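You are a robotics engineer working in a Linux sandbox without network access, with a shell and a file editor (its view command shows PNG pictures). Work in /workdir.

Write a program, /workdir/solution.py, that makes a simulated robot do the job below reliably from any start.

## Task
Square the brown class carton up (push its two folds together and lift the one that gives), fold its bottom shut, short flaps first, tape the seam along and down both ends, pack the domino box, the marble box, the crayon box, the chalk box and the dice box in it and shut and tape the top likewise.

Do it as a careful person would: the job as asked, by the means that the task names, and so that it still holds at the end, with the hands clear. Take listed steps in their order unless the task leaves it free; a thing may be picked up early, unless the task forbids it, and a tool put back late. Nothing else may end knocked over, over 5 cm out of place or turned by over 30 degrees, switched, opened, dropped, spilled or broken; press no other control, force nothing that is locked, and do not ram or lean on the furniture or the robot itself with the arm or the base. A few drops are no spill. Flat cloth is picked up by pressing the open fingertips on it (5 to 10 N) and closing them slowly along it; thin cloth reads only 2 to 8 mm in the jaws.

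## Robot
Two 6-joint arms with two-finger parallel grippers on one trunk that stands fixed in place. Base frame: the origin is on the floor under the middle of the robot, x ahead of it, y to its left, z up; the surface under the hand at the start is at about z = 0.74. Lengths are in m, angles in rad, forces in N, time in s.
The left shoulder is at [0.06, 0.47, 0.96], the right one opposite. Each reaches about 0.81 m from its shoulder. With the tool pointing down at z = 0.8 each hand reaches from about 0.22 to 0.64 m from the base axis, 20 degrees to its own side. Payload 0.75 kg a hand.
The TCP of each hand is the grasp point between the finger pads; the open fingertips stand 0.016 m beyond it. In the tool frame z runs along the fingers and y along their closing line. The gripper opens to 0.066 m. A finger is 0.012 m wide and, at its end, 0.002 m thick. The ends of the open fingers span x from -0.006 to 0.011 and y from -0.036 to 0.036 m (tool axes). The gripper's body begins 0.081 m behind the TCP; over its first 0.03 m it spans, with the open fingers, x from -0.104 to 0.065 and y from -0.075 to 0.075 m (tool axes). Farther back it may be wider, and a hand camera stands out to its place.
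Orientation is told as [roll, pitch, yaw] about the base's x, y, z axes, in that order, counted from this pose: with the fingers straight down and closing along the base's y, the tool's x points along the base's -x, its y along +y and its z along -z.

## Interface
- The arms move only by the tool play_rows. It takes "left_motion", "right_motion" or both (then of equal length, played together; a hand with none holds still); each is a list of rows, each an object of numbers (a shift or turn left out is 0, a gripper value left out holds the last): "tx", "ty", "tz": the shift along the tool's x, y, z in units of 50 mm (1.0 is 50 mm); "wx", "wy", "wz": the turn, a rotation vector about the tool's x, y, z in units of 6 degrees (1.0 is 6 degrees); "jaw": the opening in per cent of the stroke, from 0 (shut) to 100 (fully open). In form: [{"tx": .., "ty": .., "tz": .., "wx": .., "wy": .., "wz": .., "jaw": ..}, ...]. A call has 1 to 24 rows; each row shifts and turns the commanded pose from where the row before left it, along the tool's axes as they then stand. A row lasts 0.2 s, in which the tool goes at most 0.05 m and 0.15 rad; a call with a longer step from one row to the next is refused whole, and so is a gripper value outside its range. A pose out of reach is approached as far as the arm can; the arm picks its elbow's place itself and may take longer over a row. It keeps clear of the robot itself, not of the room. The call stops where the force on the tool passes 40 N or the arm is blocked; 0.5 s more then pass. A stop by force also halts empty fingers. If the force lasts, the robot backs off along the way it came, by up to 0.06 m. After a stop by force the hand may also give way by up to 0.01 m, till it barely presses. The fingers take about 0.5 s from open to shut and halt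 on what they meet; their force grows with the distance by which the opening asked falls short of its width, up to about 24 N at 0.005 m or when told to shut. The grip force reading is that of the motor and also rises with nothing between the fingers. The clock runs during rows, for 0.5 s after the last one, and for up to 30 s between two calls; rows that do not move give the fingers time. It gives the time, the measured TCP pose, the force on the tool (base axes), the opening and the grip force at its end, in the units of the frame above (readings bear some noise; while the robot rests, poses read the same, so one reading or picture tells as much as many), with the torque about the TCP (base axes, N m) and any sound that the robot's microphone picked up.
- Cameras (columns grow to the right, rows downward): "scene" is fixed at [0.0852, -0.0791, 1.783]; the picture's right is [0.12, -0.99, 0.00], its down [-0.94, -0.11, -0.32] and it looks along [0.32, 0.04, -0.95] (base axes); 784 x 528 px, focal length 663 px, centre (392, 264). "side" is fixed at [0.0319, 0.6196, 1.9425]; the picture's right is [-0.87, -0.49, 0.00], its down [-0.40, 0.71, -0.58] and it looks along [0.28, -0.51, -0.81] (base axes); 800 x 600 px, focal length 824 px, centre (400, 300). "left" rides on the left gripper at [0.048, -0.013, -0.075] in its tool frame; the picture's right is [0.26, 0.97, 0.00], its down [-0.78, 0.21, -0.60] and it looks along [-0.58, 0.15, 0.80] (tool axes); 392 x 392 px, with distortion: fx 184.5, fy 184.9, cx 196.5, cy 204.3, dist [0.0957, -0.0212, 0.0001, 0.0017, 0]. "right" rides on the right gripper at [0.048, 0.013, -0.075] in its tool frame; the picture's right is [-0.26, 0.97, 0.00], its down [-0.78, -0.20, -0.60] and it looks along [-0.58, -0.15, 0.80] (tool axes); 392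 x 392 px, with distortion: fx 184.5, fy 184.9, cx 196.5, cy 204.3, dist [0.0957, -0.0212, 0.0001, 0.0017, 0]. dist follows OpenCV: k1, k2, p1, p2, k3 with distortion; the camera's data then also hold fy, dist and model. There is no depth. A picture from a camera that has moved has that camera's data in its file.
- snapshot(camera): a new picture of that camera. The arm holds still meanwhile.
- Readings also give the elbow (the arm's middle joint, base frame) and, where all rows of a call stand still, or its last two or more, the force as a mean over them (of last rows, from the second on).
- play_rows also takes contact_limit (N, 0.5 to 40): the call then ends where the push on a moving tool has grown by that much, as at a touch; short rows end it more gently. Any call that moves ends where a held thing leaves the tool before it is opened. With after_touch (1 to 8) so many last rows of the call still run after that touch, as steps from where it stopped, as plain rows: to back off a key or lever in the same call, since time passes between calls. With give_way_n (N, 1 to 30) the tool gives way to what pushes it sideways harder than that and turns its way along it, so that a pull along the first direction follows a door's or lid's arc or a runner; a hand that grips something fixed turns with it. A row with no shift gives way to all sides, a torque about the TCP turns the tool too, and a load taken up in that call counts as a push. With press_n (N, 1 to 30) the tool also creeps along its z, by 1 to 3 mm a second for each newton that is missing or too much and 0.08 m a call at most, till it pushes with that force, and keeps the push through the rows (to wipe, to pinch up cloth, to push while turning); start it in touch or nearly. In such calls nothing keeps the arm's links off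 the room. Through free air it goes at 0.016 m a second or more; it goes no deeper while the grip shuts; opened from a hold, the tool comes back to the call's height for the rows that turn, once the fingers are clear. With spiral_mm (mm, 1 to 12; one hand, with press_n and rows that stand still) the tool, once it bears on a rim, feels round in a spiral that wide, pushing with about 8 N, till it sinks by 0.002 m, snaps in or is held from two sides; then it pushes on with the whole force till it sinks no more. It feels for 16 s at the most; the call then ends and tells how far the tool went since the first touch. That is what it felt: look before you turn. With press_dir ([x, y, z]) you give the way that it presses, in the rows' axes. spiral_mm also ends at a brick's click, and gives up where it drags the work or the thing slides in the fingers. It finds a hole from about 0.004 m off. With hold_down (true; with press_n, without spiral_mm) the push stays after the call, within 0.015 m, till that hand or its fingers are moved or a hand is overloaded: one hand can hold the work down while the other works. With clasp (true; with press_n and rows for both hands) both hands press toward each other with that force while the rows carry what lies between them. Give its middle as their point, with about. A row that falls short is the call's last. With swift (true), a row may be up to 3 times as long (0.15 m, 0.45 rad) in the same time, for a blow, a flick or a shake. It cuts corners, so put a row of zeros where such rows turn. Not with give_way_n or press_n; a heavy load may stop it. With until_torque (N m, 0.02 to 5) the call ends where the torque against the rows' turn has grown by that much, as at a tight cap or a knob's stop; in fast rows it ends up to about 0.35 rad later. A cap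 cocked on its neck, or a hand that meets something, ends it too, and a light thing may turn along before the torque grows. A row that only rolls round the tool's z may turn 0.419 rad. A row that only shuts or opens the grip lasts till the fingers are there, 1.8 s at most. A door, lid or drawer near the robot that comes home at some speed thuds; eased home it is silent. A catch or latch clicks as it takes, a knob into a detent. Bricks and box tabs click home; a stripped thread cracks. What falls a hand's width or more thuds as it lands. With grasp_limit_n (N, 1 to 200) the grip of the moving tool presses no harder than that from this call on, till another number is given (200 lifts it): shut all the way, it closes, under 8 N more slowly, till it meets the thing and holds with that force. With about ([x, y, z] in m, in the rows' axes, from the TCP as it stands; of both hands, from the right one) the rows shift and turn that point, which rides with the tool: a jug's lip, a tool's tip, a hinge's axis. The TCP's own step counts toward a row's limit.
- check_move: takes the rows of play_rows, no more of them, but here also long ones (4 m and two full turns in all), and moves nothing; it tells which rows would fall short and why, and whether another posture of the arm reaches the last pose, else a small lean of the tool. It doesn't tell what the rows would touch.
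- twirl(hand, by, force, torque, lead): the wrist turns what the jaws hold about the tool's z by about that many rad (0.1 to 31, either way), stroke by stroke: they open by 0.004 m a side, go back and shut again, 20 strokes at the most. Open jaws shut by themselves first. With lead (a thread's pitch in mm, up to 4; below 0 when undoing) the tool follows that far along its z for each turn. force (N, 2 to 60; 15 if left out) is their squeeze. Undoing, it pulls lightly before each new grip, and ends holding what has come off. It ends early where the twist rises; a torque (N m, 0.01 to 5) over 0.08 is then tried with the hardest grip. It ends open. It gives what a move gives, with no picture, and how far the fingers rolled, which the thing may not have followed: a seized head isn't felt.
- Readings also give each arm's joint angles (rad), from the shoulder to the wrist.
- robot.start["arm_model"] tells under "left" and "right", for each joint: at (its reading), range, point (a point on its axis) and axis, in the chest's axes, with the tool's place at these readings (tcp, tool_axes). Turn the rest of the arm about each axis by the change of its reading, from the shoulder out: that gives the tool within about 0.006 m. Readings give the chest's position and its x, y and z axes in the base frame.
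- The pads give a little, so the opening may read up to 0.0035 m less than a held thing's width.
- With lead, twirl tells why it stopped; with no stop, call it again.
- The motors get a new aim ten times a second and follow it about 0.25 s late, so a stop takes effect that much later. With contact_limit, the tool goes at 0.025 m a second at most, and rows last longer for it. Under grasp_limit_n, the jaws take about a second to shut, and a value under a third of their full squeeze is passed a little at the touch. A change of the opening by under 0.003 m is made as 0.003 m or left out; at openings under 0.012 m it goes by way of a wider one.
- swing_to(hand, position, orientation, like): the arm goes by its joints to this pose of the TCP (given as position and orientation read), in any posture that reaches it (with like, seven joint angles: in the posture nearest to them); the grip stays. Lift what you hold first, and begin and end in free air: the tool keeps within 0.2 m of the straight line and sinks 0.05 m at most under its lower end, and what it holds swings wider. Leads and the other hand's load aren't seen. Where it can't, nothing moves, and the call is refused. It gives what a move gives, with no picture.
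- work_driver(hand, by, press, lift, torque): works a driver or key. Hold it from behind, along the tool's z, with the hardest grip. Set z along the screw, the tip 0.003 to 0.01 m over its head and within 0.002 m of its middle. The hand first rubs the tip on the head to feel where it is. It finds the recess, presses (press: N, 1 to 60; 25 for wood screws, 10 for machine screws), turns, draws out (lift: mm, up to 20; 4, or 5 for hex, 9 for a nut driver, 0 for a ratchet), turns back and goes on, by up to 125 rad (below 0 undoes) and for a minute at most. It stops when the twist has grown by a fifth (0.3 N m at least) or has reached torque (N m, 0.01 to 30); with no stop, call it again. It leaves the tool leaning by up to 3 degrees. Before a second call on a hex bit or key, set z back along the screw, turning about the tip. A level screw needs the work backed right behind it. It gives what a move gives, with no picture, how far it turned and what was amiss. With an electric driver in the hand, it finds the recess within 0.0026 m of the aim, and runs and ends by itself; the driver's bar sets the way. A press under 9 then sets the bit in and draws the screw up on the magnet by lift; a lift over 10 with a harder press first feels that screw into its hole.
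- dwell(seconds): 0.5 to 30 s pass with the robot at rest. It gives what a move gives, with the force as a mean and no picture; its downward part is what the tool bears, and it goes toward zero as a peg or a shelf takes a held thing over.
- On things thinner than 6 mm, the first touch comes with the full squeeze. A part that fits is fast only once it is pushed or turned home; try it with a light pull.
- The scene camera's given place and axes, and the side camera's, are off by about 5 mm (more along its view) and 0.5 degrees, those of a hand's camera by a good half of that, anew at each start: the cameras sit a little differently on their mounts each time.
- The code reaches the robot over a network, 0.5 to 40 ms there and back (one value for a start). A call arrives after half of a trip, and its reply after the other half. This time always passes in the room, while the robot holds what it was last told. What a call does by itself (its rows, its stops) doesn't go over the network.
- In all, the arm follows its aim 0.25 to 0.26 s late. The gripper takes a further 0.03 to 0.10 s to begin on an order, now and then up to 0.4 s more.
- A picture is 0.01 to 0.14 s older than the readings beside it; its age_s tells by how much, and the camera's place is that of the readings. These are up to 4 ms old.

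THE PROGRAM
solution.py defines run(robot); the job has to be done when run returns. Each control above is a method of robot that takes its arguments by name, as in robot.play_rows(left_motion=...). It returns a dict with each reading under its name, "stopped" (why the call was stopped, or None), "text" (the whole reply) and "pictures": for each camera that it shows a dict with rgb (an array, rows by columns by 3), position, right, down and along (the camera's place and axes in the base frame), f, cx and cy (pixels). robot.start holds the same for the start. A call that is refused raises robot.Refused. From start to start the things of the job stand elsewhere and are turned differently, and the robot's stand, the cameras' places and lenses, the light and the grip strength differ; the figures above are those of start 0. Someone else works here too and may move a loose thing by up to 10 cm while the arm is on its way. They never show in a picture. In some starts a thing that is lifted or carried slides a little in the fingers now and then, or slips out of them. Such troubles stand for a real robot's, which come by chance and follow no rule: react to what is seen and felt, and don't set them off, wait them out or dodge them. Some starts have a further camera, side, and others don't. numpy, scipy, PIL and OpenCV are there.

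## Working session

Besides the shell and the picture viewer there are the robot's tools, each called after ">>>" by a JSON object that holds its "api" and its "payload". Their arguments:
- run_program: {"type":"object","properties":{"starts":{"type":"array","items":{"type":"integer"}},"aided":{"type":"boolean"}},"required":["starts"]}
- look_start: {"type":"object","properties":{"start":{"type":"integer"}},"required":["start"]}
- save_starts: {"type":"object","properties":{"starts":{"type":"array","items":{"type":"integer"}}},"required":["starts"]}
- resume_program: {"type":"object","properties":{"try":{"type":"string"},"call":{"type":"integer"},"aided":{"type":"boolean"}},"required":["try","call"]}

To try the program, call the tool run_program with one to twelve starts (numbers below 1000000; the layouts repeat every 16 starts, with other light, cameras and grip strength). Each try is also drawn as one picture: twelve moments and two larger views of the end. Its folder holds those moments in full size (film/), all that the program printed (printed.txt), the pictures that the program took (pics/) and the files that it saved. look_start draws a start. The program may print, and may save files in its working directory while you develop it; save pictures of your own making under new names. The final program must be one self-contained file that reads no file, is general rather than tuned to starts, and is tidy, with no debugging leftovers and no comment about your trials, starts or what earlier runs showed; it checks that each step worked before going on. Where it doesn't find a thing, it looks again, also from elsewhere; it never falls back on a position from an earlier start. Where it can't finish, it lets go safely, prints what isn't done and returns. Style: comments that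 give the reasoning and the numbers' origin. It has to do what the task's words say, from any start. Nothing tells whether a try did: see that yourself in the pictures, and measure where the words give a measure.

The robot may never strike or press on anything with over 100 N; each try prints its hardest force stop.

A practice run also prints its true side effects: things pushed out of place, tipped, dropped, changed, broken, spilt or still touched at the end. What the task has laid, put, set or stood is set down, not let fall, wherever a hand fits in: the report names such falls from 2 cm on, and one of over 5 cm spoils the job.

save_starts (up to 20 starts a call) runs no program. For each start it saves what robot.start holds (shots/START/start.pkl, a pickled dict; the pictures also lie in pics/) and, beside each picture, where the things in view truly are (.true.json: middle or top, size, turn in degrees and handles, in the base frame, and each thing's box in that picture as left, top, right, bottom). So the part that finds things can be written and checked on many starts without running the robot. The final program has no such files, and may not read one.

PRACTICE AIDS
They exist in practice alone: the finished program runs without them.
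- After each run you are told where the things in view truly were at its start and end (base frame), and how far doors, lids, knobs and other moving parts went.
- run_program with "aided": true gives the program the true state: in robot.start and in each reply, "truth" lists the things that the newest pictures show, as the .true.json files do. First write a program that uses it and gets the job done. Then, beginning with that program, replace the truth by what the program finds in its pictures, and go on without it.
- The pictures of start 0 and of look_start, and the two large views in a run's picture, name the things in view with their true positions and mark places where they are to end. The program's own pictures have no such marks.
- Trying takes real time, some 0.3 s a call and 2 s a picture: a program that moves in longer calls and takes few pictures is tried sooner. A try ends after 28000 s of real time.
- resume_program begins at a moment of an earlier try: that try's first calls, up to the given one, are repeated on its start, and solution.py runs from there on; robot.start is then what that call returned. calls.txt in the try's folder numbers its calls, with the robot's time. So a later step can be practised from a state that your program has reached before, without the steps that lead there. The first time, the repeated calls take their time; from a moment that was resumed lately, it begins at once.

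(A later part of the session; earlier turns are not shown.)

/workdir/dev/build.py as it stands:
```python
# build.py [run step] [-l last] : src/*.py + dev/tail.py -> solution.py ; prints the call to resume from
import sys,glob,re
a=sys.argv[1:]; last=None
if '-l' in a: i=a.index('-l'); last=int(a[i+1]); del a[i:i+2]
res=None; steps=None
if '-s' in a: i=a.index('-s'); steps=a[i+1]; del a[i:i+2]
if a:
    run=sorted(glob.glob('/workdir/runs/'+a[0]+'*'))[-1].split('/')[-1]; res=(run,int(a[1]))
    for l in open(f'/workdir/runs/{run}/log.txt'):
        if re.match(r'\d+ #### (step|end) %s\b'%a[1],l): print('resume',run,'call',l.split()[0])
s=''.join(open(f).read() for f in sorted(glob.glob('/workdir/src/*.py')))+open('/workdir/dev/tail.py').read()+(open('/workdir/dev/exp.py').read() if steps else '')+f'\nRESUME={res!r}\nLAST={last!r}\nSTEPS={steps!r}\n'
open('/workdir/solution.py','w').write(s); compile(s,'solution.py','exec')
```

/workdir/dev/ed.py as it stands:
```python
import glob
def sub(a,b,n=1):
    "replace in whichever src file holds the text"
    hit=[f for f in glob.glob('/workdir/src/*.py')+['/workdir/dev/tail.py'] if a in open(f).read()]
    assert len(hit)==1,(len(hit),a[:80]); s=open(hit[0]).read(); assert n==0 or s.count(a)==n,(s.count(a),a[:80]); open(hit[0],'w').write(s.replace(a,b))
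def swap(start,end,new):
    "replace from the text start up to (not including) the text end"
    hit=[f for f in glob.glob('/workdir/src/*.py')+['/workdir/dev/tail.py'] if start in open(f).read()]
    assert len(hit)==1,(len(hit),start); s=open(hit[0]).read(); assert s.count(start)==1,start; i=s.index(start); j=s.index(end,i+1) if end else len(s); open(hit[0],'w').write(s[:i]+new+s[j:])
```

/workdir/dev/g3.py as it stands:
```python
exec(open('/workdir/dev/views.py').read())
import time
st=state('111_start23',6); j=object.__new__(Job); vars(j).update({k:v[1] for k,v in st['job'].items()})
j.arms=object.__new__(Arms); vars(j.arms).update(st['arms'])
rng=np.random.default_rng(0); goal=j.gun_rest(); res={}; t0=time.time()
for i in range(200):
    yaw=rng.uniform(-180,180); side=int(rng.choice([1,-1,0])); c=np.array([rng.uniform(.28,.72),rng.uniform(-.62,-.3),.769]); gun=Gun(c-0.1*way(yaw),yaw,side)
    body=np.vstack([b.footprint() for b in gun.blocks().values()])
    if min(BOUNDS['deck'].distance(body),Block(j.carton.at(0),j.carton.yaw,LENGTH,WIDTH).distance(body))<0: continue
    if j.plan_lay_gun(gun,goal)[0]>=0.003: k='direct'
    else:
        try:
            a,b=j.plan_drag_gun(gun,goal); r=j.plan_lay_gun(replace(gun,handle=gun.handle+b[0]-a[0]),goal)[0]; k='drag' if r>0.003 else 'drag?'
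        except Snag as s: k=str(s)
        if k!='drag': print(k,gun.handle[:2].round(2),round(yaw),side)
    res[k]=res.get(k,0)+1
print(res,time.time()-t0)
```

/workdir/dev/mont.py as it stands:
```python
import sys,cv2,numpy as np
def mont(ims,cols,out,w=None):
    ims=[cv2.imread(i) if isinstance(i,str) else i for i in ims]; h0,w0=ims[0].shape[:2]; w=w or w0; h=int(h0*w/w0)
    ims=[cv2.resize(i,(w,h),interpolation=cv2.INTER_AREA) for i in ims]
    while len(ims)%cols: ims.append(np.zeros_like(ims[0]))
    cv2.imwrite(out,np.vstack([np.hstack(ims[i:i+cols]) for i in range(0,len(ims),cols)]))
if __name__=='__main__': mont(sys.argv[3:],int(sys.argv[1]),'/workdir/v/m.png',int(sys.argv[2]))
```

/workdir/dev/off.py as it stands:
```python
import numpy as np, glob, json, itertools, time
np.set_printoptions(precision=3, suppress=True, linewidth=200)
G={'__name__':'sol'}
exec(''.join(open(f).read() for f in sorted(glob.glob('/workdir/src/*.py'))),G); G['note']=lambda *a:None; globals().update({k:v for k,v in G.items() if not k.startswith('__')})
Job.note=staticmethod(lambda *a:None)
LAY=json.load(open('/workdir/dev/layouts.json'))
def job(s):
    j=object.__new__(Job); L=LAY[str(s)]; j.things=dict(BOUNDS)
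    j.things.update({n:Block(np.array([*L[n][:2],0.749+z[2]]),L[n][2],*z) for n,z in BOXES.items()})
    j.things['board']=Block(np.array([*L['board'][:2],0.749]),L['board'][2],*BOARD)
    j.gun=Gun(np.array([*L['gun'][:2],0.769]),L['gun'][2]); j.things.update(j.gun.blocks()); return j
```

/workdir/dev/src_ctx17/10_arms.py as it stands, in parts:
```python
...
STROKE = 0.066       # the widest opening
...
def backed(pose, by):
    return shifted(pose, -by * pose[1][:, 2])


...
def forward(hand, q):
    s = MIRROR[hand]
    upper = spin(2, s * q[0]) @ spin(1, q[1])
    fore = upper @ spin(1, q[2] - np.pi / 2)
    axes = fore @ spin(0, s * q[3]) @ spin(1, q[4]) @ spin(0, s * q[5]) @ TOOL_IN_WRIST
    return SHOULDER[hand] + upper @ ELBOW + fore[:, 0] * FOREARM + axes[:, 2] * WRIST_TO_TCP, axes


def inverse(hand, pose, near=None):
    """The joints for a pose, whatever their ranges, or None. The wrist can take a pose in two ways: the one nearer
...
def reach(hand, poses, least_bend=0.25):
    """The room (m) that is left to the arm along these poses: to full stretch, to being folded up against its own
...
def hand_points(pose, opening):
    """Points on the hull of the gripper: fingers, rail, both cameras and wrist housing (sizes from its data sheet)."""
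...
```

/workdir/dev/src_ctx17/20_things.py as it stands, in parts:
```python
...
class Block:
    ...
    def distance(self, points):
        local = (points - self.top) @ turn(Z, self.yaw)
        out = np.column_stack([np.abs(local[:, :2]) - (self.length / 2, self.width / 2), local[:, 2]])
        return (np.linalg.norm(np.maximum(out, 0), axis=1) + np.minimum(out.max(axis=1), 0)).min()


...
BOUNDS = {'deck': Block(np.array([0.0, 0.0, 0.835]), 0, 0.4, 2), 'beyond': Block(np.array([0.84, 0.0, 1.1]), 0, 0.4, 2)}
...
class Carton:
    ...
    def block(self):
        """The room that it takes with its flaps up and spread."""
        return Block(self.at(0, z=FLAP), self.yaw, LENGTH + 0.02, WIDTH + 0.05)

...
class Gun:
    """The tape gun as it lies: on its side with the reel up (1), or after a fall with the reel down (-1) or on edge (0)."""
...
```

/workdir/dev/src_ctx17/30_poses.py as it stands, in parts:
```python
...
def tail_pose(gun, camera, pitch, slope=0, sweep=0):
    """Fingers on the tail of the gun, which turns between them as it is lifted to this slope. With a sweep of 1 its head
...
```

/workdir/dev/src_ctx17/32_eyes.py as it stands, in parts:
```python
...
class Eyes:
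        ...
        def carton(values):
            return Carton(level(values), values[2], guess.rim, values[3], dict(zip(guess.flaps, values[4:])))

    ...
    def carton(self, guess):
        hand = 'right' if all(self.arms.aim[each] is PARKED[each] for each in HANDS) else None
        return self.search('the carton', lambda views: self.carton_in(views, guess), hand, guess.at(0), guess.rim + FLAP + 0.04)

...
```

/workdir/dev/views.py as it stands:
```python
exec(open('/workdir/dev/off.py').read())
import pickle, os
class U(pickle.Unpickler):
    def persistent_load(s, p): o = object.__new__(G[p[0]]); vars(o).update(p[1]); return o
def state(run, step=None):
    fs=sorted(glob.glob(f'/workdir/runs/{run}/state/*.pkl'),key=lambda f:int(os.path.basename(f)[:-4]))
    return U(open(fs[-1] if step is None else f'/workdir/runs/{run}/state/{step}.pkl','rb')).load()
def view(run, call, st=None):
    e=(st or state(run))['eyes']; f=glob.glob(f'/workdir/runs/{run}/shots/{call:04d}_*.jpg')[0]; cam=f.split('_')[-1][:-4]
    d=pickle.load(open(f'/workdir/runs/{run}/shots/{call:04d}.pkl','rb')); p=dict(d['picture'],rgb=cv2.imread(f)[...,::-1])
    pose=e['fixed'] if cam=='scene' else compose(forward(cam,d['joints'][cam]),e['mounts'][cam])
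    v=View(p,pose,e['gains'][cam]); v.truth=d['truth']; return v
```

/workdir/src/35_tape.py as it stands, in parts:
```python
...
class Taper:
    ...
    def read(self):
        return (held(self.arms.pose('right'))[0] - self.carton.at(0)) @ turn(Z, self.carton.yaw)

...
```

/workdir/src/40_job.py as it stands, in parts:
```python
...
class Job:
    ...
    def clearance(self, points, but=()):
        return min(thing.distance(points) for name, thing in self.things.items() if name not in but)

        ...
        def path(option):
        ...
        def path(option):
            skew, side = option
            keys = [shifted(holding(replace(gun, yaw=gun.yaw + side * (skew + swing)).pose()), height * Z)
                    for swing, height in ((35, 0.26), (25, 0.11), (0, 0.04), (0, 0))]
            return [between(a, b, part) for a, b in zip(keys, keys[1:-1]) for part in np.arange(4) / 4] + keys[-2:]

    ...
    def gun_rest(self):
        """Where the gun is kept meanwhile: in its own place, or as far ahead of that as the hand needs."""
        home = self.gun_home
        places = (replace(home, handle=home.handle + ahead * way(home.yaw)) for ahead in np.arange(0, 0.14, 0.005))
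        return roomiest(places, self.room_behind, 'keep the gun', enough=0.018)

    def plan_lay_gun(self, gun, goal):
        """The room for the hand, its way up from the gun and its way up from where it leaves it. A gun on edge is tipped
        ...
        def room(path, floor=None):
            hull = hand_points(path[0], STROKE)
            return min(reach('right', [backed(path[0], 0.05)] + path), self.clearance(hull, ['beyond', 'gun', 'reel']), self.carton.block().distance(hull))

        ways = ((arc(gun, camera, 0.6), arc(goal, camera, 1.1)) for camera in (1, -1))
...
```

```bash
cd /workdir; grep -E " (gun|lay|pressed|SNAG|FAILED|!!|####)" runs/113*/log.txt | cut -c1-210
```

```text
256 #### step 0 exp1(j,'111_start3',466) t=767
477 gun 1 [  0.713  -0.576 156.   ] 0.579 0.192
477 gun -1 [   0.716   -0.586 -189.   ] 0.654 0.715
477 lay gun Gun(handle=array([ 0.716, -0.586,  0.769]), yaw=np.float64(-189.0), side=-1) Gun(handle=array([ 0.392, -0.489,  0.769]), yaw=np.float64(18.375), side=1)
488 pressed [-0.    -0.    -0.009] [-2.4  1.3 14. ]
494 gun 1 [  0.514  -0.555 155.625] 0.613 0.207
494 gun -1 [  0.511  -0.564 171.   ] 0.705 0.873
494 lay gun Gun(handle=array([ 0.511, -0.564,  0.769]), yaw=np.float64(171.0), side=-1) Gun(handle=array([ 0.392, -0.489,  0.769]), yaw=np.float64(18.375), side=1)
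497 gun 1 [  0.506  -0.557 172.5  ] 0.572 0.000
497 gun -1 [  0.509  -0.558 172.5  ] 0.643 0.000
497 gun 0 [  0.511  -0.558 171.   ] 0.542 0.000
501 gun 1 [  0.514  -0.558 172.125] 0.405 0.000
501 gun -1 [  0.511  -0.559 172.125] 0.435 0.000
501 gun 0 [  0.513  -0.559 169.5  ] 0.377 0.000
515 gun 1 [ 0.3   -0.522 17.25 ] 0.888 0.878
515 lay gun Gun(handle=array([ 0.3  , -0.522,  0.769]), yaw=np.float64(17.25), side=1) Gun(handle=array([ 0.392, -0.489,  0.769]), yaw=np.float64(18.375), side=1)
519 gun 1 [   0.308   -0.513 -163.875] 0.669 0.000
519 gun -1 [   0.307   -0.512 -162.   ] 0.749 0.000
519 gun 0 [ 0.299 -0.515 15.   ] 0.592 0.000
523 gun 1 [   0.309   -0.513 -163.5  ] 0.406 0.000
523 gun -1 [   0.3     -0.513 -162.   ] 0.589 0.000
523 gun 0 [ 0.299 -0.515 14.625] 0.385 0.000
524   !! right hand out of reach, approached as far as the arm can: row 4 (row 4: the arm would meet the robot's body; short by 0.01 m and 0.0 rad)
524 SNAG gun the right arm fell short of its pose lay_gun:2007 < bring_gun:2029 < ready_gun:2034
532 gun 1 [ 0.3   -0.522 17.25 ] 0.889 0.871
532 lay gun Gun(handle=array([ 0.3  , -0.522,  0.769]), yaw=np.float64(17.25), side=1) Gun(handle=array([ 0.392, -0.489,  0.769]), yaw=np.float64(18.375), side=1)
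535 gun 1 [   0.308   -0.513 -163.5  ] 0.618 0.000
535 gun -1 [   0.305   -0.513 -162.   ] 0.708 0.000
535 gun 0 [ 0.297 -0.516 15.   ] 0.577 0.000
537 gun 1 [   0.309   -0.514 -163.5  ] 0.422 0.000
537 gun -1 [   0.301   -0.514 -162.   ] 0.596 0.000
537 gun 0 [ 0.293 -0.517 13.875] 0.466 0.000
538   !! right hand out of reach, approached as far as the arm can: row 4 (row 4: the arm would meet the robot's body; short by 0.013 m and 0.0 rad)
538 SNAG gun the right arm fell short of its pose lay_gun:2007 < bring_gun:2029 < ready_gun:2034
546 gun 1 [ 0.299 -0.522 17.625] 0.887 0.869
546 lay gun Gun(handle=array([ 0.299, -0.522,  0.769]), yaw=np.float64(17.625), side=1) Gun(handle=array([ 0.392, -0.489,  0.769]), yaw=np.float64(18.375), side=1)
549 gun 1 [   0.308   -0.513 -163.5  ] 0.627 0.000
549 gun -1 [   0.306   -0.512 -162.75 ] 0.717 0.000
549 gun 0 [ 0.299 -0.515 14.25 ] 0.555 0.000
551 gun 1 [   0.308   -0.513 -163.5  ] 0.421 0.000
551 gun -1 [   0.301   -0.513 -161.625] 0.591 0.000
551 gun 0 [ 0.301 -0.514 14.625] 0.378 0.000
552   !! right hand out of reach, approached as far as the arm can: row 3 (row 3: the arm would meet the robot's body; short by 0.003 m and 0.0 rad)
552 SNAG gun the right arm fell short of its pose lay_gun:2007 < bring_gun:2029 < ready_gun:2034
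560 gun 1 [ 0.3   -0.522 17.25 ] 0.890 0.879
560 lay gun Gun(handle=array([ 0.3  , -0.522,  0.769]), yaw=np.float64(17.25), side=1) Gun(handle=array([ 0.392, -0.489,  0.769]), yaw=np.float64(18.375), side=1)
563 gun 1 [   0.307   -0.514 -164.25 ] 0.627 0.000
563 gun -1 [   0.306   -0.513 -162.   ] 0.713 0.000
563 gun 0 [ 0.305 -0.513 15.   ] 0.498 0.000
565 gun 1 [   0.308   -0.513 -163.5  ] 0.415 0.000
565 gun -1 [   0.304   -0.512 -162.   ] 0.556 0.000
565 gun 0 [ 0.3   -0.515 14.25 ] 0.380 0.000
566   !! right hand out of reach, approached as far as the arm can: row 3 (row 3: the arm would meet the robot's body; short by 0.003 m and 0.0 rad)
566 SNAG gun the right arm fell short of its pose lay_gun:2007 < bring_gun:2029 < ready_gun:2034
574 gun 1 [ 0.299 -0.522 17.625] 0.885 0.874
574 lay gun Gun(handle=array([ 0.299, -0.522,  0.769]), yaw=np.float64(17.625), side=1) Gun(handle=array([ 0.392, -0.489,  0.769]), yaw=np.float64(18.375), side=1)
577 gun 1 [   0.307   -0.513 -163.5  ] 0.642 0.000
577 gun -1 [   0.305   -0.513 -162.375] 0.725 0.000
577 gun 0 [ 0.294 -0.518 16.125] 0.617 0.000
579 gun 1 [   0.309   -0.513 -163.5  ] 0.426 0.000
579 gun -1 [   0.304   -0.512 -162.   ] 0.587 0.000
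579 gun 0 [ 0.299 -0.515 13.875] 0.410 0.000
580   !! right hand out of reach, approached as far as the arm can: row 4 (row 4: the arm would meet the robot's body; short by 0.013 m and 0.0 rad)
580 SNAG gun the right arm fell short of its pose lay_gun:2007 < bring_gun:2029 < ready_gun:2034
588 gun 1 [ 0.3   -0.522 17.25 ] 0.888 0.872
588 lay gun Gun(handle=array([ 0.3  , -0.522,  0.769]), yaw=np.float64(17.25), side=1) Gun(handle=array([ 0.392, -0.489,  0.769]), yaw=np.float64(18.375), side=1)
591 gun 1 [   0.308   -0.514 -163.5  ] 0.621 0.000
591 gun -1 [   0.305   -0.513 -162.75 ] 0.711 0.000
591 gun 0 [ 0.294 -0.518 15.75 ] 0.600 0.000
593 gun 1 [   0.309   -0.514 -163.5  ] 0.419 0.000
593 gun -1 [   0.304   -0.513 -162.   ] 0.575 0.000
593 gun 0 [ 0.301 -0.515 14.25 ] 0.388 0.000
594   !! right hand out of reach, approached as far as the arm can: row 3 (row 3: the arm would meet the robot's body; short by 0.003 m and 0.0 rad)
594 SNAG gun the right arm fell short of its pose lay_gun:2007 < bring_gun:2029 < ready_gun:2034
601 #### end 1
```

```bash
cd /workdir; grep -E "~ r" runs/113*/log.txt | awk '$1>=520 && $1<=525' | cut -c1-170; cat > dev/g2.py <<'E'
exec(open('/workdir/dev/views.py').read())
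st=state('113_start3'); j=object.__new__(Job); vars(j).update({k:v[1] for k,v in st['job'].items()})
j.arms=object.__new__(Arms); vars(j.arms).update(st['arms']); print(np.degrees(j.arms.offsets['right']))
gun=Gun(np.array([0.3,-0.522,0.769]),17.25,1)
r,up,down=j.plan_lay_gun(gun,j.gun_rest()); print(r,up[0])
for cam in 1,-1:
  for p in 0,-15,-30:
    pose=tail_pose(gun,cam,p); rd=forward('right',inverse('right',pose)-j.arms.offsets['right'])
    print(cam,p,[BOUNDS['deck'].distance(hand_points(e,STROKE)) for e in (pose,rd)],rd[0]-pose[0],reach('right',[pose]))
E
python3 dev/g2.py; grep -c "meet the robot" runs/1[01]*/log.txt | grep -v ":0"
```

```text
520     ~ r t=855.7 at [ 0.267 -0.531  0.82 ] miss [-6 -3 -4] rot [-1  1  0] bias [0 0 0] F [0 0 0] w 0.0655 q [-0.3 -0.1  2.6  0.   0.6  2.5]
521     ~ r t=856.4 at [ 0.264 -0.532  0.817] miss [-2 -2 -1] rot [0 0 0] bias [-4 -3 -3] F [0 0 2] w 0.0655 q [-0.3 -0.1  2.6  0.   0.6  2.5]
522     ~ r t=857.1 at [ 0.261 -0.534  0.815] miss [1 0 1] rot [0 0 0] bias [-6 -4 -4] F [0 0 1] w 0.0655 q [-0.3 -0.1  2.6  0.   0.6  2.5]
524     ~ r t=858.7 at [ 0.263 -0.535  0.776] miss [ -2   1 -10] rot [0 0 0] bias [0 0 0] F [0 0 1] w 0.0655 q [-0.3  0.1  2.6  0.   0.4  2.5]
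[-0.379 -0.874  0.409  0.041 -1.706 -4.98 ]
0.016000000000000014 (array([ 0.262, -0.534,  0.766]), array([[ 0.955,  0.297,  0.   ],
       [ 0.297, -0.955,  0.   ],
       [ 0.   ,  0.   , -1.   ]]))
1 0 [np.float64(0.016000000000000014), np.float64(0.015969803839040453)] [-0.005  0.003 -0.002] 0.021780942453241206
1 -15 [np.float64(0.03547087534486267), np.float64(0.034813472619488674)] [-0.005  0.001 -0.001] 0.04568183502376018
1 -30 [np.float64(0.04378008754191007), np.float64(0.041152729786364806)] [-0.004  0.001  0.   ] 0.024815385136172985
-1 0 [np.float64(0.0030000000000000027), np.float64(0.003007830747194795)] [-0.005  0.003 -0.002] 0.021780942453241206
-1 -15 [np.float64(0.02338058652202773), np.float64(0.022368146947099384)] [-0.005  0.001 -0.001] 0.0806982692269203
-1 -30 [np.float64(0.04378008754191007), np.float64(0.041152729786364806)] [-0.004  0.001  0.   ] 0.13657485206143824
runs/105_start14/log.txt:5
runs/111_start25/log.txt:1
runs/113_start3/log.txt:6
```

```bash
cd /workdir; cat > /tmp/e1.py <<'E'
exec(open('/workdir/dev/ed.py').read())
sub('''            return min(reach('right', [backed(path[0], 0.05)] + path), self.clearance(hull, ['beyond', 'gun', 'reel']), self.carton.block().distance(hull))''',
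'''            return min(reach('right', [backed(path[0], 0.05)] + path), self.clearance(hull, ['beyond', 'gun', 'reel']),
                       self.carton.block().distance(hull), BOUNDS['deck'].distance(hull) - 0.018)       # the robot's own guard''')
E
python3 /tmp/e1.py; python3 dev/build.py; python3 dev/g3.py; grep "meet the robot" -B2 -A1 runs/111_start25/log.txt | cut -c1-220; python3 dev/build.py 112_start3 0 >/dev/null;  python3 dev/build.py 111_start23 6 -s "exp1(j,'111_start23',510);j.persist('home',j.return_gun)"
```

```text
{'drag': 62, 'direct': 86} 22.553942680358887
681     ~ r t=1167.6 at [0.281 0.107 0.787] miss [-4  1 -2] rot [ 0  1 -2] bias [-3  4 -2] F [-2 -7  6] w 0.0541 q [1.2 1.  1.  0.  0.9 3. ]
682     ~ r t=1168.3 at [0.281 0.109 0.786] miss [-4 -1 -2] rot [ 0  1 -2] bias [-6  5 -4] F [-1 -7  7] w 0.0541 q [1.2 1.  1.  0.  0.9 3. ]
683   !! right hand out of reach, approached as far as the arm can: row 3 (row 3: the arm would meet the robot's body; short by 0.008 m and 0.0 rad)
683     ~ r t=1169.5 at [0.282 0.113 0.784] miss [ -5  -5 -22] rot [-1  1 -2] bias [0 0 0] F [-1 -8 14] w 0.0544 q [1.2 1.  0.9 0.  0.9 3. ]
resume 111_start23 call 370
```

>>> {"api": "resume_program", "payload": {"try": "111_start23", "call": 510, "aided": true}}

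```text
start 23: the program ran to its end; ended at 945 s after 67 calls; force stops 0; side effects: none; picture: runs/114_start23/film.png
truly, at the start (base frame, m): brown class carton middle [0.358, -0.093, 0.742], turned -81.0 degrees; domino box middle [0.428, 0.225, 0.767], turned -107.0 degrees; brown class carton inside top [0.314, -0.1, 0.828], turned -81.0 degrees; marble box middle [0.449, 0.358, 0.768], turned -114.0 degrees; crayon box middle [0.608, 0.298, 0.763], turned -112.0 degrees; chalk box middle [0.522, 0.191, 0.762], turned -105.0 degrees; dice box middle [0.527, 0.326, 0.765], turned -108.0 degrees; brown class carton left wall middle [0.353, -0.058, 0.749], turned to 2.0 degrees (shut 90.0, open 0.0); brown class carton left bottom flap middle [0.264, -0.072, 0.749], turned to 0.0 degrees (shut 90.0, open 0.0); brown class carton front bottom flap middle [0.265, -0.107, 0.742], turned to 0.0 degrees (shut 90.0, open 0.0); brown class carton left top flap middle [0.442, -0.045, 0.749], turned to 0.0 degrees (shut 90.0, open 0.0); brown class carton front top flap middle [0.451, -0.079, 0.742], turned to 0.0 degrees (shut 90.0, open 0.0); brown class carton back wall middle [0.384, -0.261, 0.752], turned to 178.0 degrees (shut 90.0, open 0.0); brown class carton back bottom flap middle [0.291, -0.275, 0.752], turned to 0.0 degrees (shut 90.0, open 0.0); goods board middle [0.506, 0.263, 0.744], turned 160.0 degrees; brown class carton back top flap middle [0.476, -0.247, 0.752], turned to 0.0 degrees (shut 90.0, open 0.0)
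truly, at the end (base frame, m): brown class carton middle [0.421, -0.126, 0.876], turned 120.0 degrees; domino box middle [0.428, 0.225, 0.767], turned -107.0 degrees; brown class carton inside top [0.345, -0.169, 0.921], turned 120.0 degrees; marble box middle [0.449, 0.358, 0.768], turned -114.0 degrees; crayon box middle [0.608, 0.298, 0.763], turned -112.0 degrees; chalk box middle [0.522, 0.191, 0.762], turned -105.0 degrees; dice box middle [0.527, 0.326, 0.765], turned -108.0 degrees
truly, parts that move: brown class carton left wall turns from 90 (shut) to 0 (open) degrees: 2 at the start, 2 to 135 on the way, 88.3 at the end; brown class carton left bottom flap turns from 90 (shut) to 0 (open) degrees: 0 at the start, -4.2 to 124.6 on the way, 90 at the end; brown class carton front bottom flap turns from 90 (shut) to 0 (open) degrees: 0 at the start, -25.3 to 90.3 on the way, 90.2 at the end; brown class carton left top flap turns from 90 (shut) to 0 (open) degrees: 0 at the start, -1.3 to 0.1 on the way, -0.5 at the end; brown class carton front top flap turns from 90 (shut) to 0 (open) degrees: 0 at the start, -0.6 to 3.7 on the way, -0.3 at the end; brown class carton back wall turns from 90 (shut) to 0 (open) degrees: 178 at the start, 45 to 178 on the way, 91.7 at the end; brown class carton back bottom flap turns from 90 (shut) to 0 (open) degrees: 0 at the start, -32.1 to 90.3 on the way, 90.2 at the end; brown class carton back top flap turns from 90 (shut) to 0 (open) degrees: 0 at the start, -3.9 to 17.4 on the way, 6.3 at the end
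```

```bash
cd /workdir; grep -E " (gun|lay|pressed|SNAG|FAILED|!!|####)" runs/114*/log.txt | grep -v " 0.000$" | cut -c1-210
```

```text
370 #### step 0 exp1(j,'111_start23',510) t=830
521 gun 1 [  0.624  -0.594 152.625] 0.532 0.025
521 gun -1 [  0.628  -0.604 162.75 ] 0.579 0.923
521 lay gun Gun(handle=array([ 0.628, -0.604,  0.769]), yaw=np.float64(162.75), side=-1) Gun(handle=array([ 0.406, -0.452,  0.769]), yaw=np.float64(-8.625), side=1)
530 pressed [-0.    -0.    -0.009] [-2.7  1.8 15.6]
536 gun 1 [  0.541  -0.581 153.   ] 0.547 0.038
536 gun -1 [  0.545  -0.591 163.5  ] 0.604 0.948
536 lay gun Gun(handle=array([ 0.545, -0.591,  0.769]), yaw=np.float64(163.5), side=-1) Gun(handle=array([ 0.406, -0.452,  0.769]), yaw=np.float64(-8.625), side=1)
556 gun 1 [ 0.296 -0.436 -8.25 ] 0.868 0.899
556 lay gun Gun(handle=array([ 0.296, -0.436,  0.769]), yaw=np.float64(-8.25), side=1) Gun(handle=array([ 0.406, -0.452,  0.769]), yaw=np.float64(-8.625), side=1)
577 gun 1 [ 0.413 -0.455 -7.5  ] 0.828 0.888
577 #### step 1 j.persist('home',j.return_gun) t=945
577 gun 1 [ 0.413 -0.455 -7.5  ] 0.828 0.888
577 #### end 2
```

```bash
cd /workdir; grep -E "SNAG" runs/111*/log.txt | cut -c9-260 | sed 's/log.txt://' | grep -v "no room to lay" | cut -c1-220
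```

```text
_start17/288 SNAG shut the bottom and tape one half of it the end of the carton has got out of the gun's reach tape_half:2034
_start17/855 SNAG pack the chalk box the chalk box is not in the fingers take:2239 < get_box:2277 < pack:2297
_start18/633 SNAG pack the marble box stopped in row 4 (left hand): the held thing left the tool; the commanded pose is now the measured one set_down:2247 < get_box:2284 < pack:2297
_start23/510 SNAG tape the other half of the bottom stopped in row 20 (right hand): the held thing left the tool; the commanded pose is now the measured one move:1251 < fly:1255 < end:1389 < tape_half:2040
_start25/675 SNAG pack the crayon box stopped in row 4 (right hand): the force on the tool passed its limit at 50 N (the readings are from after the stop); the commanded pose is now the measured one stow:2261 < pack:2298
_start25/1134 SNAG tape the other half of the top stopped in row 4 (right hand): the held thing left the tool; the commanded pose is now the measured one glide:354 < travel:383 < __init__:1234 < tape_half:2036
_start28/676 SNAG pack the marble box stopped in row 6 (right hand): the held thing left the tool; the commanded pose is now the measured one take:2241 < get_box:2277 < pack:2297
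_start3/132 SNAG square the carton up the carton rises without opening square:1575
_start3/343 SNAG shut the bottom and tape one half of it the end of the carton has got out of the gun's reach tape_half:2034
_start3/466 SNAG shut the bottom and tape one half of it stopped in row 4 (right hand): the held thing left the tool; the commanded pose is now the measured one move:1251 < fly:1255 < end:1382 < tape_half:2040
_start5/96 SNAG square the carton up the carton rises without opening square:1575
_start5/244 SNAG stand the carton up stopped in row 2 (right hand): the force on the tool passed its limit at 44 N (the readings are from after the stop); the commanded pose is now the measured one stand_up:1652
_start5/407 SNAG shut the bottom and tape one half of it the end of the carton has got out of the gun's reach tape_half:2034
_start5/1249 SNAG shut the top and tape one half of it the tape does not reach down the end tape_half:2056
_start5/1332 SNAG shut the top and tape one half of it the roller does not meet the carton press_on:1292 < find_seam:1320 < draw:1354 < tape_half:2037
```

```bash
cd /workdir; awk '$1>=655 && $1<=676' runs/111_start25/log.txt | cut -c1-175 | tail -24; echo; awk '$1>=232 && $1<=244' runs/111_start5/log.txt | cut -c1-200 | tail -14
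```

```text
658     ~ r t=1127.0 at [0.273 0.08  0.839] miss [ 1 -3 -7] rot [0 0 0] bias [0 0 0] F [0 1 2] w 0.0653 q [1.2 0.8 1.1 0.  0.9 3. ]
659     ~ r t=1128.0 at [0.274 0.077 0.831] miss [0 0 1] rot [0 0 0] bias [ 0 -2 -6] F [0 1 1] w 0.0653 q [1.2 0.8 1.2 0.  0.9 3. ]
660 box crayon [ 0.278  0.112 74.   ] 0.412
661     ~ r t=1129.2 at [0.276 0.093 0.79 ] miss [-1  6  6] rot [ 1  0 -2] bias [ 0 -2 -6] F [-1 -4  1] w 0.0653 q [1.2 0.9 1.1 0.  0.9 3. ]
662     ~ r t=1129.9 at [0.276 0.098 0.794] miss [-1  2  1] rot [ 0  0 -2] bias [-1  3 -1] F [-2 -5  0] w 0.0653 q [1.2 0.9 1.  0.  0.9 3. ]
663     ~ r t=1130.7 at [0.275 0.1   0.795] miss [-1  0  0] rot [ 0  1 -2] bias [-2  4  0] F [ 0 -2  0] w 0.0653 q [1.2 0.9 1.  0.  0.9 3. ]
664     ~ r t=1131.9 at [0.276 0.106 0.764] miss [1 2 1] rot [ 1  1 -2] bias [-2  4  0] F [-2 -4  1] w 0.0653 q [1.2 1.  1.  0.  0.9 3. ]
665     ~ r t=1132.6 at [0.277 0.11  0.766] miss [ 0 -2 -2] rot [ 0  1 -2] bias [-1  6  0] F [-3 -5  0] w 0.0653 q [1.2 1.  1.  0.  0.9 3. ]
665 at box [ 0.    -0.002 -0.002] [-2.7 -5.1 -0.1]
666     ~ r t=1134.0 at [0.278 0.111 0.766] miss [-1 -3 -2] rot [ 0  1 -3] bias [-1  6  0] F [-2 -3  1] w 0.0544 q [1.2 1.  0.9 0.  0.9 3. ]
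667     ~ r t=1135.8 at [0.251 0.044 0.827] miss [ 2 -2 13] rot [ 1  0 -2] bias [-1  6  0] F [ 2  4 -2] w 0.0544 q [1.2 0.7 1.4 0.  0.8 3. ]
668     ~ r t=1136.9 at [0.238 0.009 0.869] miss [ 1 -5 10] rot [ 1  0 -2] bias [-1  6  0] F [ 2  4 -3] w 0.0544 q [1.2 0.5 1.6 0.  0.8 3. ]
670     ~ r t=1146.4 at [ 0.389 -0.189  0.982] miss [ 1 -1  8] rot [ 1 -1  0] bias [0 0 0] F [ 0  0 -2] w 0.0544 q [ 0.8  0.3  1.5 -0.3  1.4 -1.4]
671     ~ r t=1147.1 at [ 0.39  -0.189  0.988] miss [ 0 -1  1] rot [1 0 0] bias [ 0 -1  6] F [ 1  3 -2] w 0.0544 q [ 0.8  0.3  1.5 -0.3  1.4 -1.5]
672     ~ r t=1149.4 at [ 0.401 -0.189  0.899] miss [ -3   2 -14] rot [-1  1  1] bias [ 0 -1  6] F [0 0 1] w 0.0544 q [ 0.8  0.3  1.7 -0.3  1.1 -1.3]
672 stow [-0.003  0.002 -0.014] [0.3 0.  1.4]
673     ~ r t=1151.0 at [ 0.415 -0.18   0.856] miss [-2 -2 -8] rot [-1  0  0] bias [-2  0 -5] F [-4 -5 12] w 0.0541 q [ 0.8  0.4  1.8 -0.4  0.8 -1.2]
673 stow [-0.002 -0.002 -0.008] [-4.  -4.9 12.3]
674     ~ r t=1152.1 at [ 0.425 -0.175  0.838] miss [ -1  -5 -12] rot [-1  0  0] bias [-3 -1 -5] F [ 0  1 12] w 0.0541 q [ 0.8  0.4  1.9 -0.5  0.6 -1.1]
674 stow [-0.001 -0.005 -0.012] [ 0.5  1.3 11.6]
675   !! stopped in row 4 (right hand): the force on the tool passed its limit at 50 N (the readings are from after the stop); the commanded pose is now the measured one
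675     ~ r t=1153.3 at [ 0.431 -0.171  0.835] miss [ -3  -7 -53] rot [0 1 0] bias [0 0 0] F [ 0 -1  2] w 0.0541 q [ 0.8  0.4  1.9 -0.6  0.6 -1. ]
675 SNAG pack the crayon box stopped in row 4 (right hand): the force on the tool passed its limit at 50 N (the readings are from after the stop); the commanded pose is now th
676 == snag t=1153 C(0.476,-0.238 y-48.9 c90 L-17 Rnan N-10 F-13) r miss [0 0 0] F [ 0 -1  2] w 0.0541

233     ~ r t=366.1 at [ 0.278 -0.26   0.994] miss [ 0 -1  0] rot [0 0 0] bias [0 0 0] F [0 1 1] w 0.0661 q [ 1.2 -0.5  2.6 -1.4  0.8  0.4]
234     ~ r t=367.2 at [ 0.279 -0.259  0.907] miss [-1 -2 -4] rot [ 0  0 -1] bias [0 0 0] F [0 0 1] w 0.0661 q [ 1.2 -0.2  2.8 -1.9  0.8  1.1]
235     ~ r t=368.0 at [ 0.279 -0.26   0.905] miss [-1 -1 -1] rot [0 0 0] bias [-1 -2 -3] F [-1  1  1] w 0.0661 q [ 1.2 -0.1  2.8 -1.9  0.8  1.1]
236     ~ r t=369.3 at [ 0.326 -0.247  0.872] miss [1 4 2] rot [1 0 0] bias [-1 -2 -3] F [ 0 -1  1] w 0.0661 q [ 1.   0.1  2.7 -2.3  0.8  1.3]
237     ~ r t=370.4 at [ 0.332 -0.244  0.902] miss [3 2 7] rot [1 0 0] bias [-1 -2 -3] F [-1  0 -2] w 0.0661 q [ 1.  -0.   2.6 -2.1  0.7  1.1]
238     ~ r t=371.1 at [ 0.334 -0.243  0.906] miss [1 1 2] rot [0 0 0] bias [2 0 2] F [ 0  1 -2] w 0.0661 q [ 1.  -0.   2.6 -2.1  0.7  1.1]
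239     ~ r t=371.9 at [ 0.335 -0.242  0.908] miss [0 0 0] rot [0 0 0] bias [3 1 4] F [-1  0 -2] w 0.0661 q [ 1.  -0.   2.6 -2.1  0.7  1.1]
240     ~ r t=373.0 at [ 0.337 -0.242  0.911] miss [-2  0 -3] rot [0 0 0] bias [3 1 4] F [-1 -1  1] w 0.0041 q [ 1.  -0.1  2.6 -2.2  0.7  1.1]
241     ~ r t=376.9 at [ 0.468 -0.144  1.052] miss [-14   9 -37] rot [-3  4  4] bias [3 1 4] F [-2 -5 22] w 0.0165 q [ 0.6  0.5  0.8  0.2  1.7 -1.5]
242     ~ r t=378.2 at [ 0.465 -0.144  1.043] miss [-11   9 -28] rot [-2  3  2] bias [ -8   8 -25] F [ 3 -5 34] w 0.0249 q [ 0.6  0.6  0.8  0.2  1.7 -1.5]
243     ~ r t=379.1 at [ 0.464 -0.142  1.038] miss [-10   6 -23] rot [-2  2  1] bias [-15  13 -40] F [ 0 -8 38] w 0.0299 q [ 0.6  0.6  0.8  0.2  1.7 -1.5]
244   !! stopped in row 2 (right hand): the force on the tool passed its limit at 44 N (the readings are from after the stop); the commanded pose is now the measured one
244     ~ r t=380.0 at [ 0.469 -0.145  1.049] miss [-15  10 -59] rot [-3  4  2] bias [0 0 0] F [ 0 -1  9] w 0.0194 q [ 0.6  0.6  0.8  0.2  1.7 -1.5]
244 SNAG stand the carton up stopped in row 2 (right hand): the force on the tool passed its limit at 44 N (the readings are from after the stop); the commanded pose is now the measured one stand_up:1
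```

```bash
cd /workdir; awk '$1>=215 && $1<=275' runs/111_start5/log.txt | grep -v "~" | cut -c1-200 | head -20; ls runs/111_start5/shots | awk -F_ '$1>=225 && $1<=260' | grep jpg | tr '\n' ' '
```

```text
232 fit B(0.429,-0.171 y-81.8 c50) 0.986 0.007
232 #### step 2 stand the carton up t=360
232 fit B(0.429,-0.171 y-81.8 c50) 0.986 0.007
232 stand (10 30 C(0.400,-0.190 y-55.0 c60 L0 R0 N0 F0)) 0.020
244   !! stopped in row 2 (right hand): the force on the tool passed its limit at 44 N (the readings are from after the stop); the commanded pose is now the measured one
244 SNAG stand the carton up stopped in row 2 (right hand): the force on the tool passed its limit at 44 N (the readings are from after the stop); the commanded pose is now the measured one stand_up:1
245 == snag t=380 C(0.496,-0.173 y-64.5 c76 L-0 R0 N0 F-3) r miss [0 0 0] F [ 0 -1  9] w 0.0194
252 fit B(0.351,-0.265 y-79.1 c52) 0.986 0.006
252       truth B(0.352,-0.259 y-79.0 c50) err [-1. -6.] -0.1
252 stand (-15 45 C(0.400,-0.210 y-55.0 c64 L0 R0 N0 F0)) 0.021
270 fit C(0.398,-0.190 y-54.0 c55 L2 R-2 N0 F3) 0.878 0.020
270 #### step 3 pull the carton square t=421
270 fetch C(0.390,-0.140 y-50.0 c55 L2 R-2 N0 F3) 0.030
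0232_scene.jpg 0245_scene.jpg 0252_scene.jpg 
```

```bash
cd /workdir; python3 dev/mont.py 3 520 runs/111_start5/shots/0232_scene.jpg runs/111_start5/shots/0245_scene.jpg runs/111_start5/shots/0252_scene.jpg
```

```text
(no output)
```

View /workdir/v/m.png

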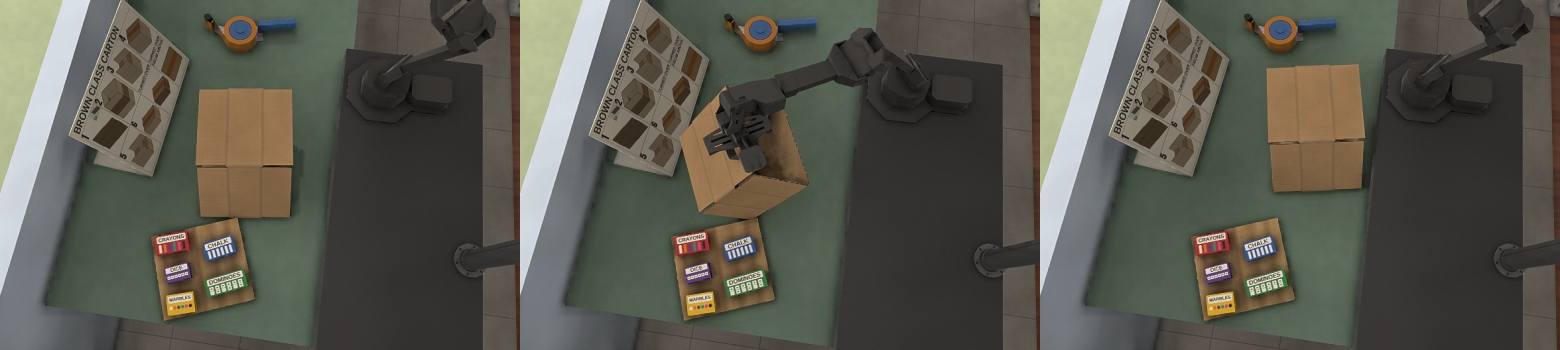

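```bash
cd /workdir; awk '$1>=846 && $1<=880' runs/111_start17/log.txt | cut -c1-175 | grep -E "box|SNAG|hand over|^85[0-5]" | head -16; awk '$1>=1290 && $1<=1333' runs/111_start5/log.txt | cut -c1-175 | grep -v "~" | head -30
```

```text
850     ~ r t=1439.7 at [0.307 0.1   0.831] miss [ 1 -2 -1] rot [1 1 0] bias [0 0 0] F [-2 -2  1] w 0.0655 q [ 1.2  0.9  0.8 -0.1  1.1 -2.7]
851 box chalk [ 0.327  0.112 46.   ] 0.413
852     ~ r t=1440.6 at [0.317 0.103 0.792] miss [0 0 1] rot [1 0 0] bias [0 0 0] F [-1 -5  1] w 0.0655 q [ 1.2  1.   0.8 -0.1  1.1 -2.7]
853     ~ r t=1441.8 at [0.33  0.118 0.776] miss [ -6  -9 -14] rot [-1  2 -1] bias [0 0 0] F [ 0  1 10] w 0.0655 q [ 1.2  1.1  0.7 -0.1  1.1 -2.7]
854     ~ r t=1442.7 at [0.327 0.112 0.764] miss [-3 -3 -1] rot [0 0 0] bias [ -5  -7 -11] F [ 1  2 11] w 0.0653 q [ 1.2  1.1  0.7 -0.1  1.  -2.7]
854 at box [-0.003 -0.003 -0.001] [ 1.2  2.1 11. ]
855     ~ r t=1443.8 at [0.323 0.112 0.763] miss [ 1 -3  0] rot [0 0 0] bias [ -5  -7 -11] F [ 0  2 12] w 0.0000 q [ 1.2  1.1  0.7 -0.1  1.  -2.7]
855 SNAG pack the chalk box the chalk box is not in the fingers take:2239 < get_box:2277 < pack:2297
863 box dice [  0.562   0.187 152.   ] 0.267
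863 box chalk [ 0.281  0.05  48.   ] 0.379
863 hand over chalk (1 45 -1 0) 0.028 [0.325 0.115 0.766] 45 0.018
866 box chalk [ 0.282  0.046 48.   ] 0.446
873 at box [0.    0.001 0.001] [-1.3  2.   0.1]
1299   !! heard: rip
1306    PROBE top read [-0.017  0.012  0.013] F [-1.3  0.5  7.9] true [-0.021 -0.001  0.013] tilt 66 twist/swivel/rock [ 0.7 -3.9 -0.3] axis [ 0.01 -1.    0.05] cost 0.1
1307   !! heard: rip
1307    top -0.009 [-0.009  0.014  0.012] ['snap', 'rip', 'rip'] False [-0.3  3.   9.4]
1308    top 0.002 [0.002 0.012 0.011] [] False [-0.3  3.2  9.1]
1309   !! heard: rip
1309    top 0.010 [0.01  0.013 0.01 ] ['rip'] False [-0.1  3.8  8.3]
1310    top 0.019 [0.019 0.013 0.011] [] False [0.  3.4 8.2]
1311   !! heard: rip
1311    top 0.028 [0.028 0.011 0.01 ] ['rip'] False [0.9 3.7 6.8]
1312    top 0.037 [0.037 0.014 0.01 ] [] False [0.6 3.5 7.7]
1313   !! heard: rip
1313    top 0.044 [0.044 0.015 0.01 ] ['rip'] False [-0.4  2.4  7.9]
1314    top 0.054 [0.054 0.014 0.009] [] False [0.3 2.4 6.7]
1315    top 0.064 [0.064 0.013 0.009] [] False [0.5 2.7 8.6]
1316    top 0.074 [0.074 0.011 0.007] [] False [0.7 2.5 7. ]
1317    top 0.085 [0.085 0.011 0.005] [] False [1.3 2.4 4.3]
1324    dab 0.012 0 [0.016 0.014 0.008] False
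1332   !! heard: snap
1332 SNAG shut the top and tape one half of it the roller does not meet the carton press_on:1292 < find_seam:1320 < draw:1354 < tape_half:2037
1333 == snag t=2185 C(0.369,-0.163 y-47.0 c92 L90 R90 N90 F90) l miss [-1  0 -9] F [ 2 -4 11] w 0.0658 r miss [ 5 -5  1] F [0 1 1] w 0.0220
```

```bash
cd /workdir; python3 - <<'E'
import glob,re
for h in 'lr':
  out=[]
  for d in sorted(glob.glob('runs/11[01]_*')):
    L=open(d+'/log.txt').read().split('\n')
    for i,l in enumerate(L):
        if ' at box ' in l:
            k=[x for x in L[i-3:i] if '~' in x]
            if k[-1].split()[2]!=h: continue
            v=[[float(x) for x in re.findall(r'-?\d+\.?\d*',s)] for s in k]
            s=max(v[-2:],key=lambda r:r[16]); out.append((int(s[16]),int(s[7])))
  print(h,sorted(out))
E
```

```text
l [(-1, -6), (-1, -2), (-1, 0), (0, -7), (0, -7), (0, -7), (0, -3), (0, -2), (0, -1), (0, 0), (1, -10), (1, -9), (1, -8), (1, -8), (1, -7), (1, -6), (1, -5), (1, -5), (1, -4), (1, -3), (1, -2), (1, -2), (1, -1), (1, -1), (1, -1), (1, 0), (1, 0), (1, 0), (1, 0), (1, 0), (1, 0), (1, 0), (1, 0), (1, 0), (1, 0), (1, 0), (1, 0), (1, 0), (1, 0), (1, 0), (1, 1), (1, 1), (1, 1), (1, 1), (1, 1), (1, 1), (1, 1), (1, 2), (1, 2), (1, 2), (1, 2), (1, 4), (2, -18), (2, -9), (2, -7), (2, -6), (2, -5), (2, -3), (2, -2), (2, -2), (2, -1), (2, -1), (2, -1), (2, -1), (2, -1), (2, 0), (2, 0), (2, 1), (2, 1), (2, 1), (2, 1), (2, 1), (2, 1), (2, 2), (2, 3), (4, -5), (4, -2), (5, 0), (5, 0), (9, -3), (11, -5), (14, 0)]
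r [(-2, 0), (-1, -4), (-1, -2), (-1, -1), (0, -7), (0, -5), (0, -5), (0, -1), (0, -1), (0, -1), (0, 0), (0, 0), (0, 0), (0, 1), (0, 1), (0, 3), (1, -13), (1, -7), (1, -6), (1, -5), (1, -4), (1, -4), (1, -2), (1, 0), (1, 0), (1, 0), (1, 0), (1, 0), (1, 0), (1, 0), (1, 0), (1, 0), (1, 0), (1, 0), (1, 0), (1, 0), (1, 0), (1, 0), (1, 0), (1, 0), (1, 0), (1, 0), (1, 1), (1, 1), (1, 1), (1, 1), (1, 1), (1, 1), (1, 1), (1, 1), (1, 1), (1, 1), (1, 1), (1, 1), (1, 1), (1, 2), (1, 2), (1, 3), (2, -1), (2, -1), (2, 0), (2, 0), (2, 1), (2, 1), (2, 2), (3, -2), (3, -1), (4, -2), (4, -2), (4, -1), (4, 0), (4, 4), (7, -4), (10, -6), (11, -1)]
```

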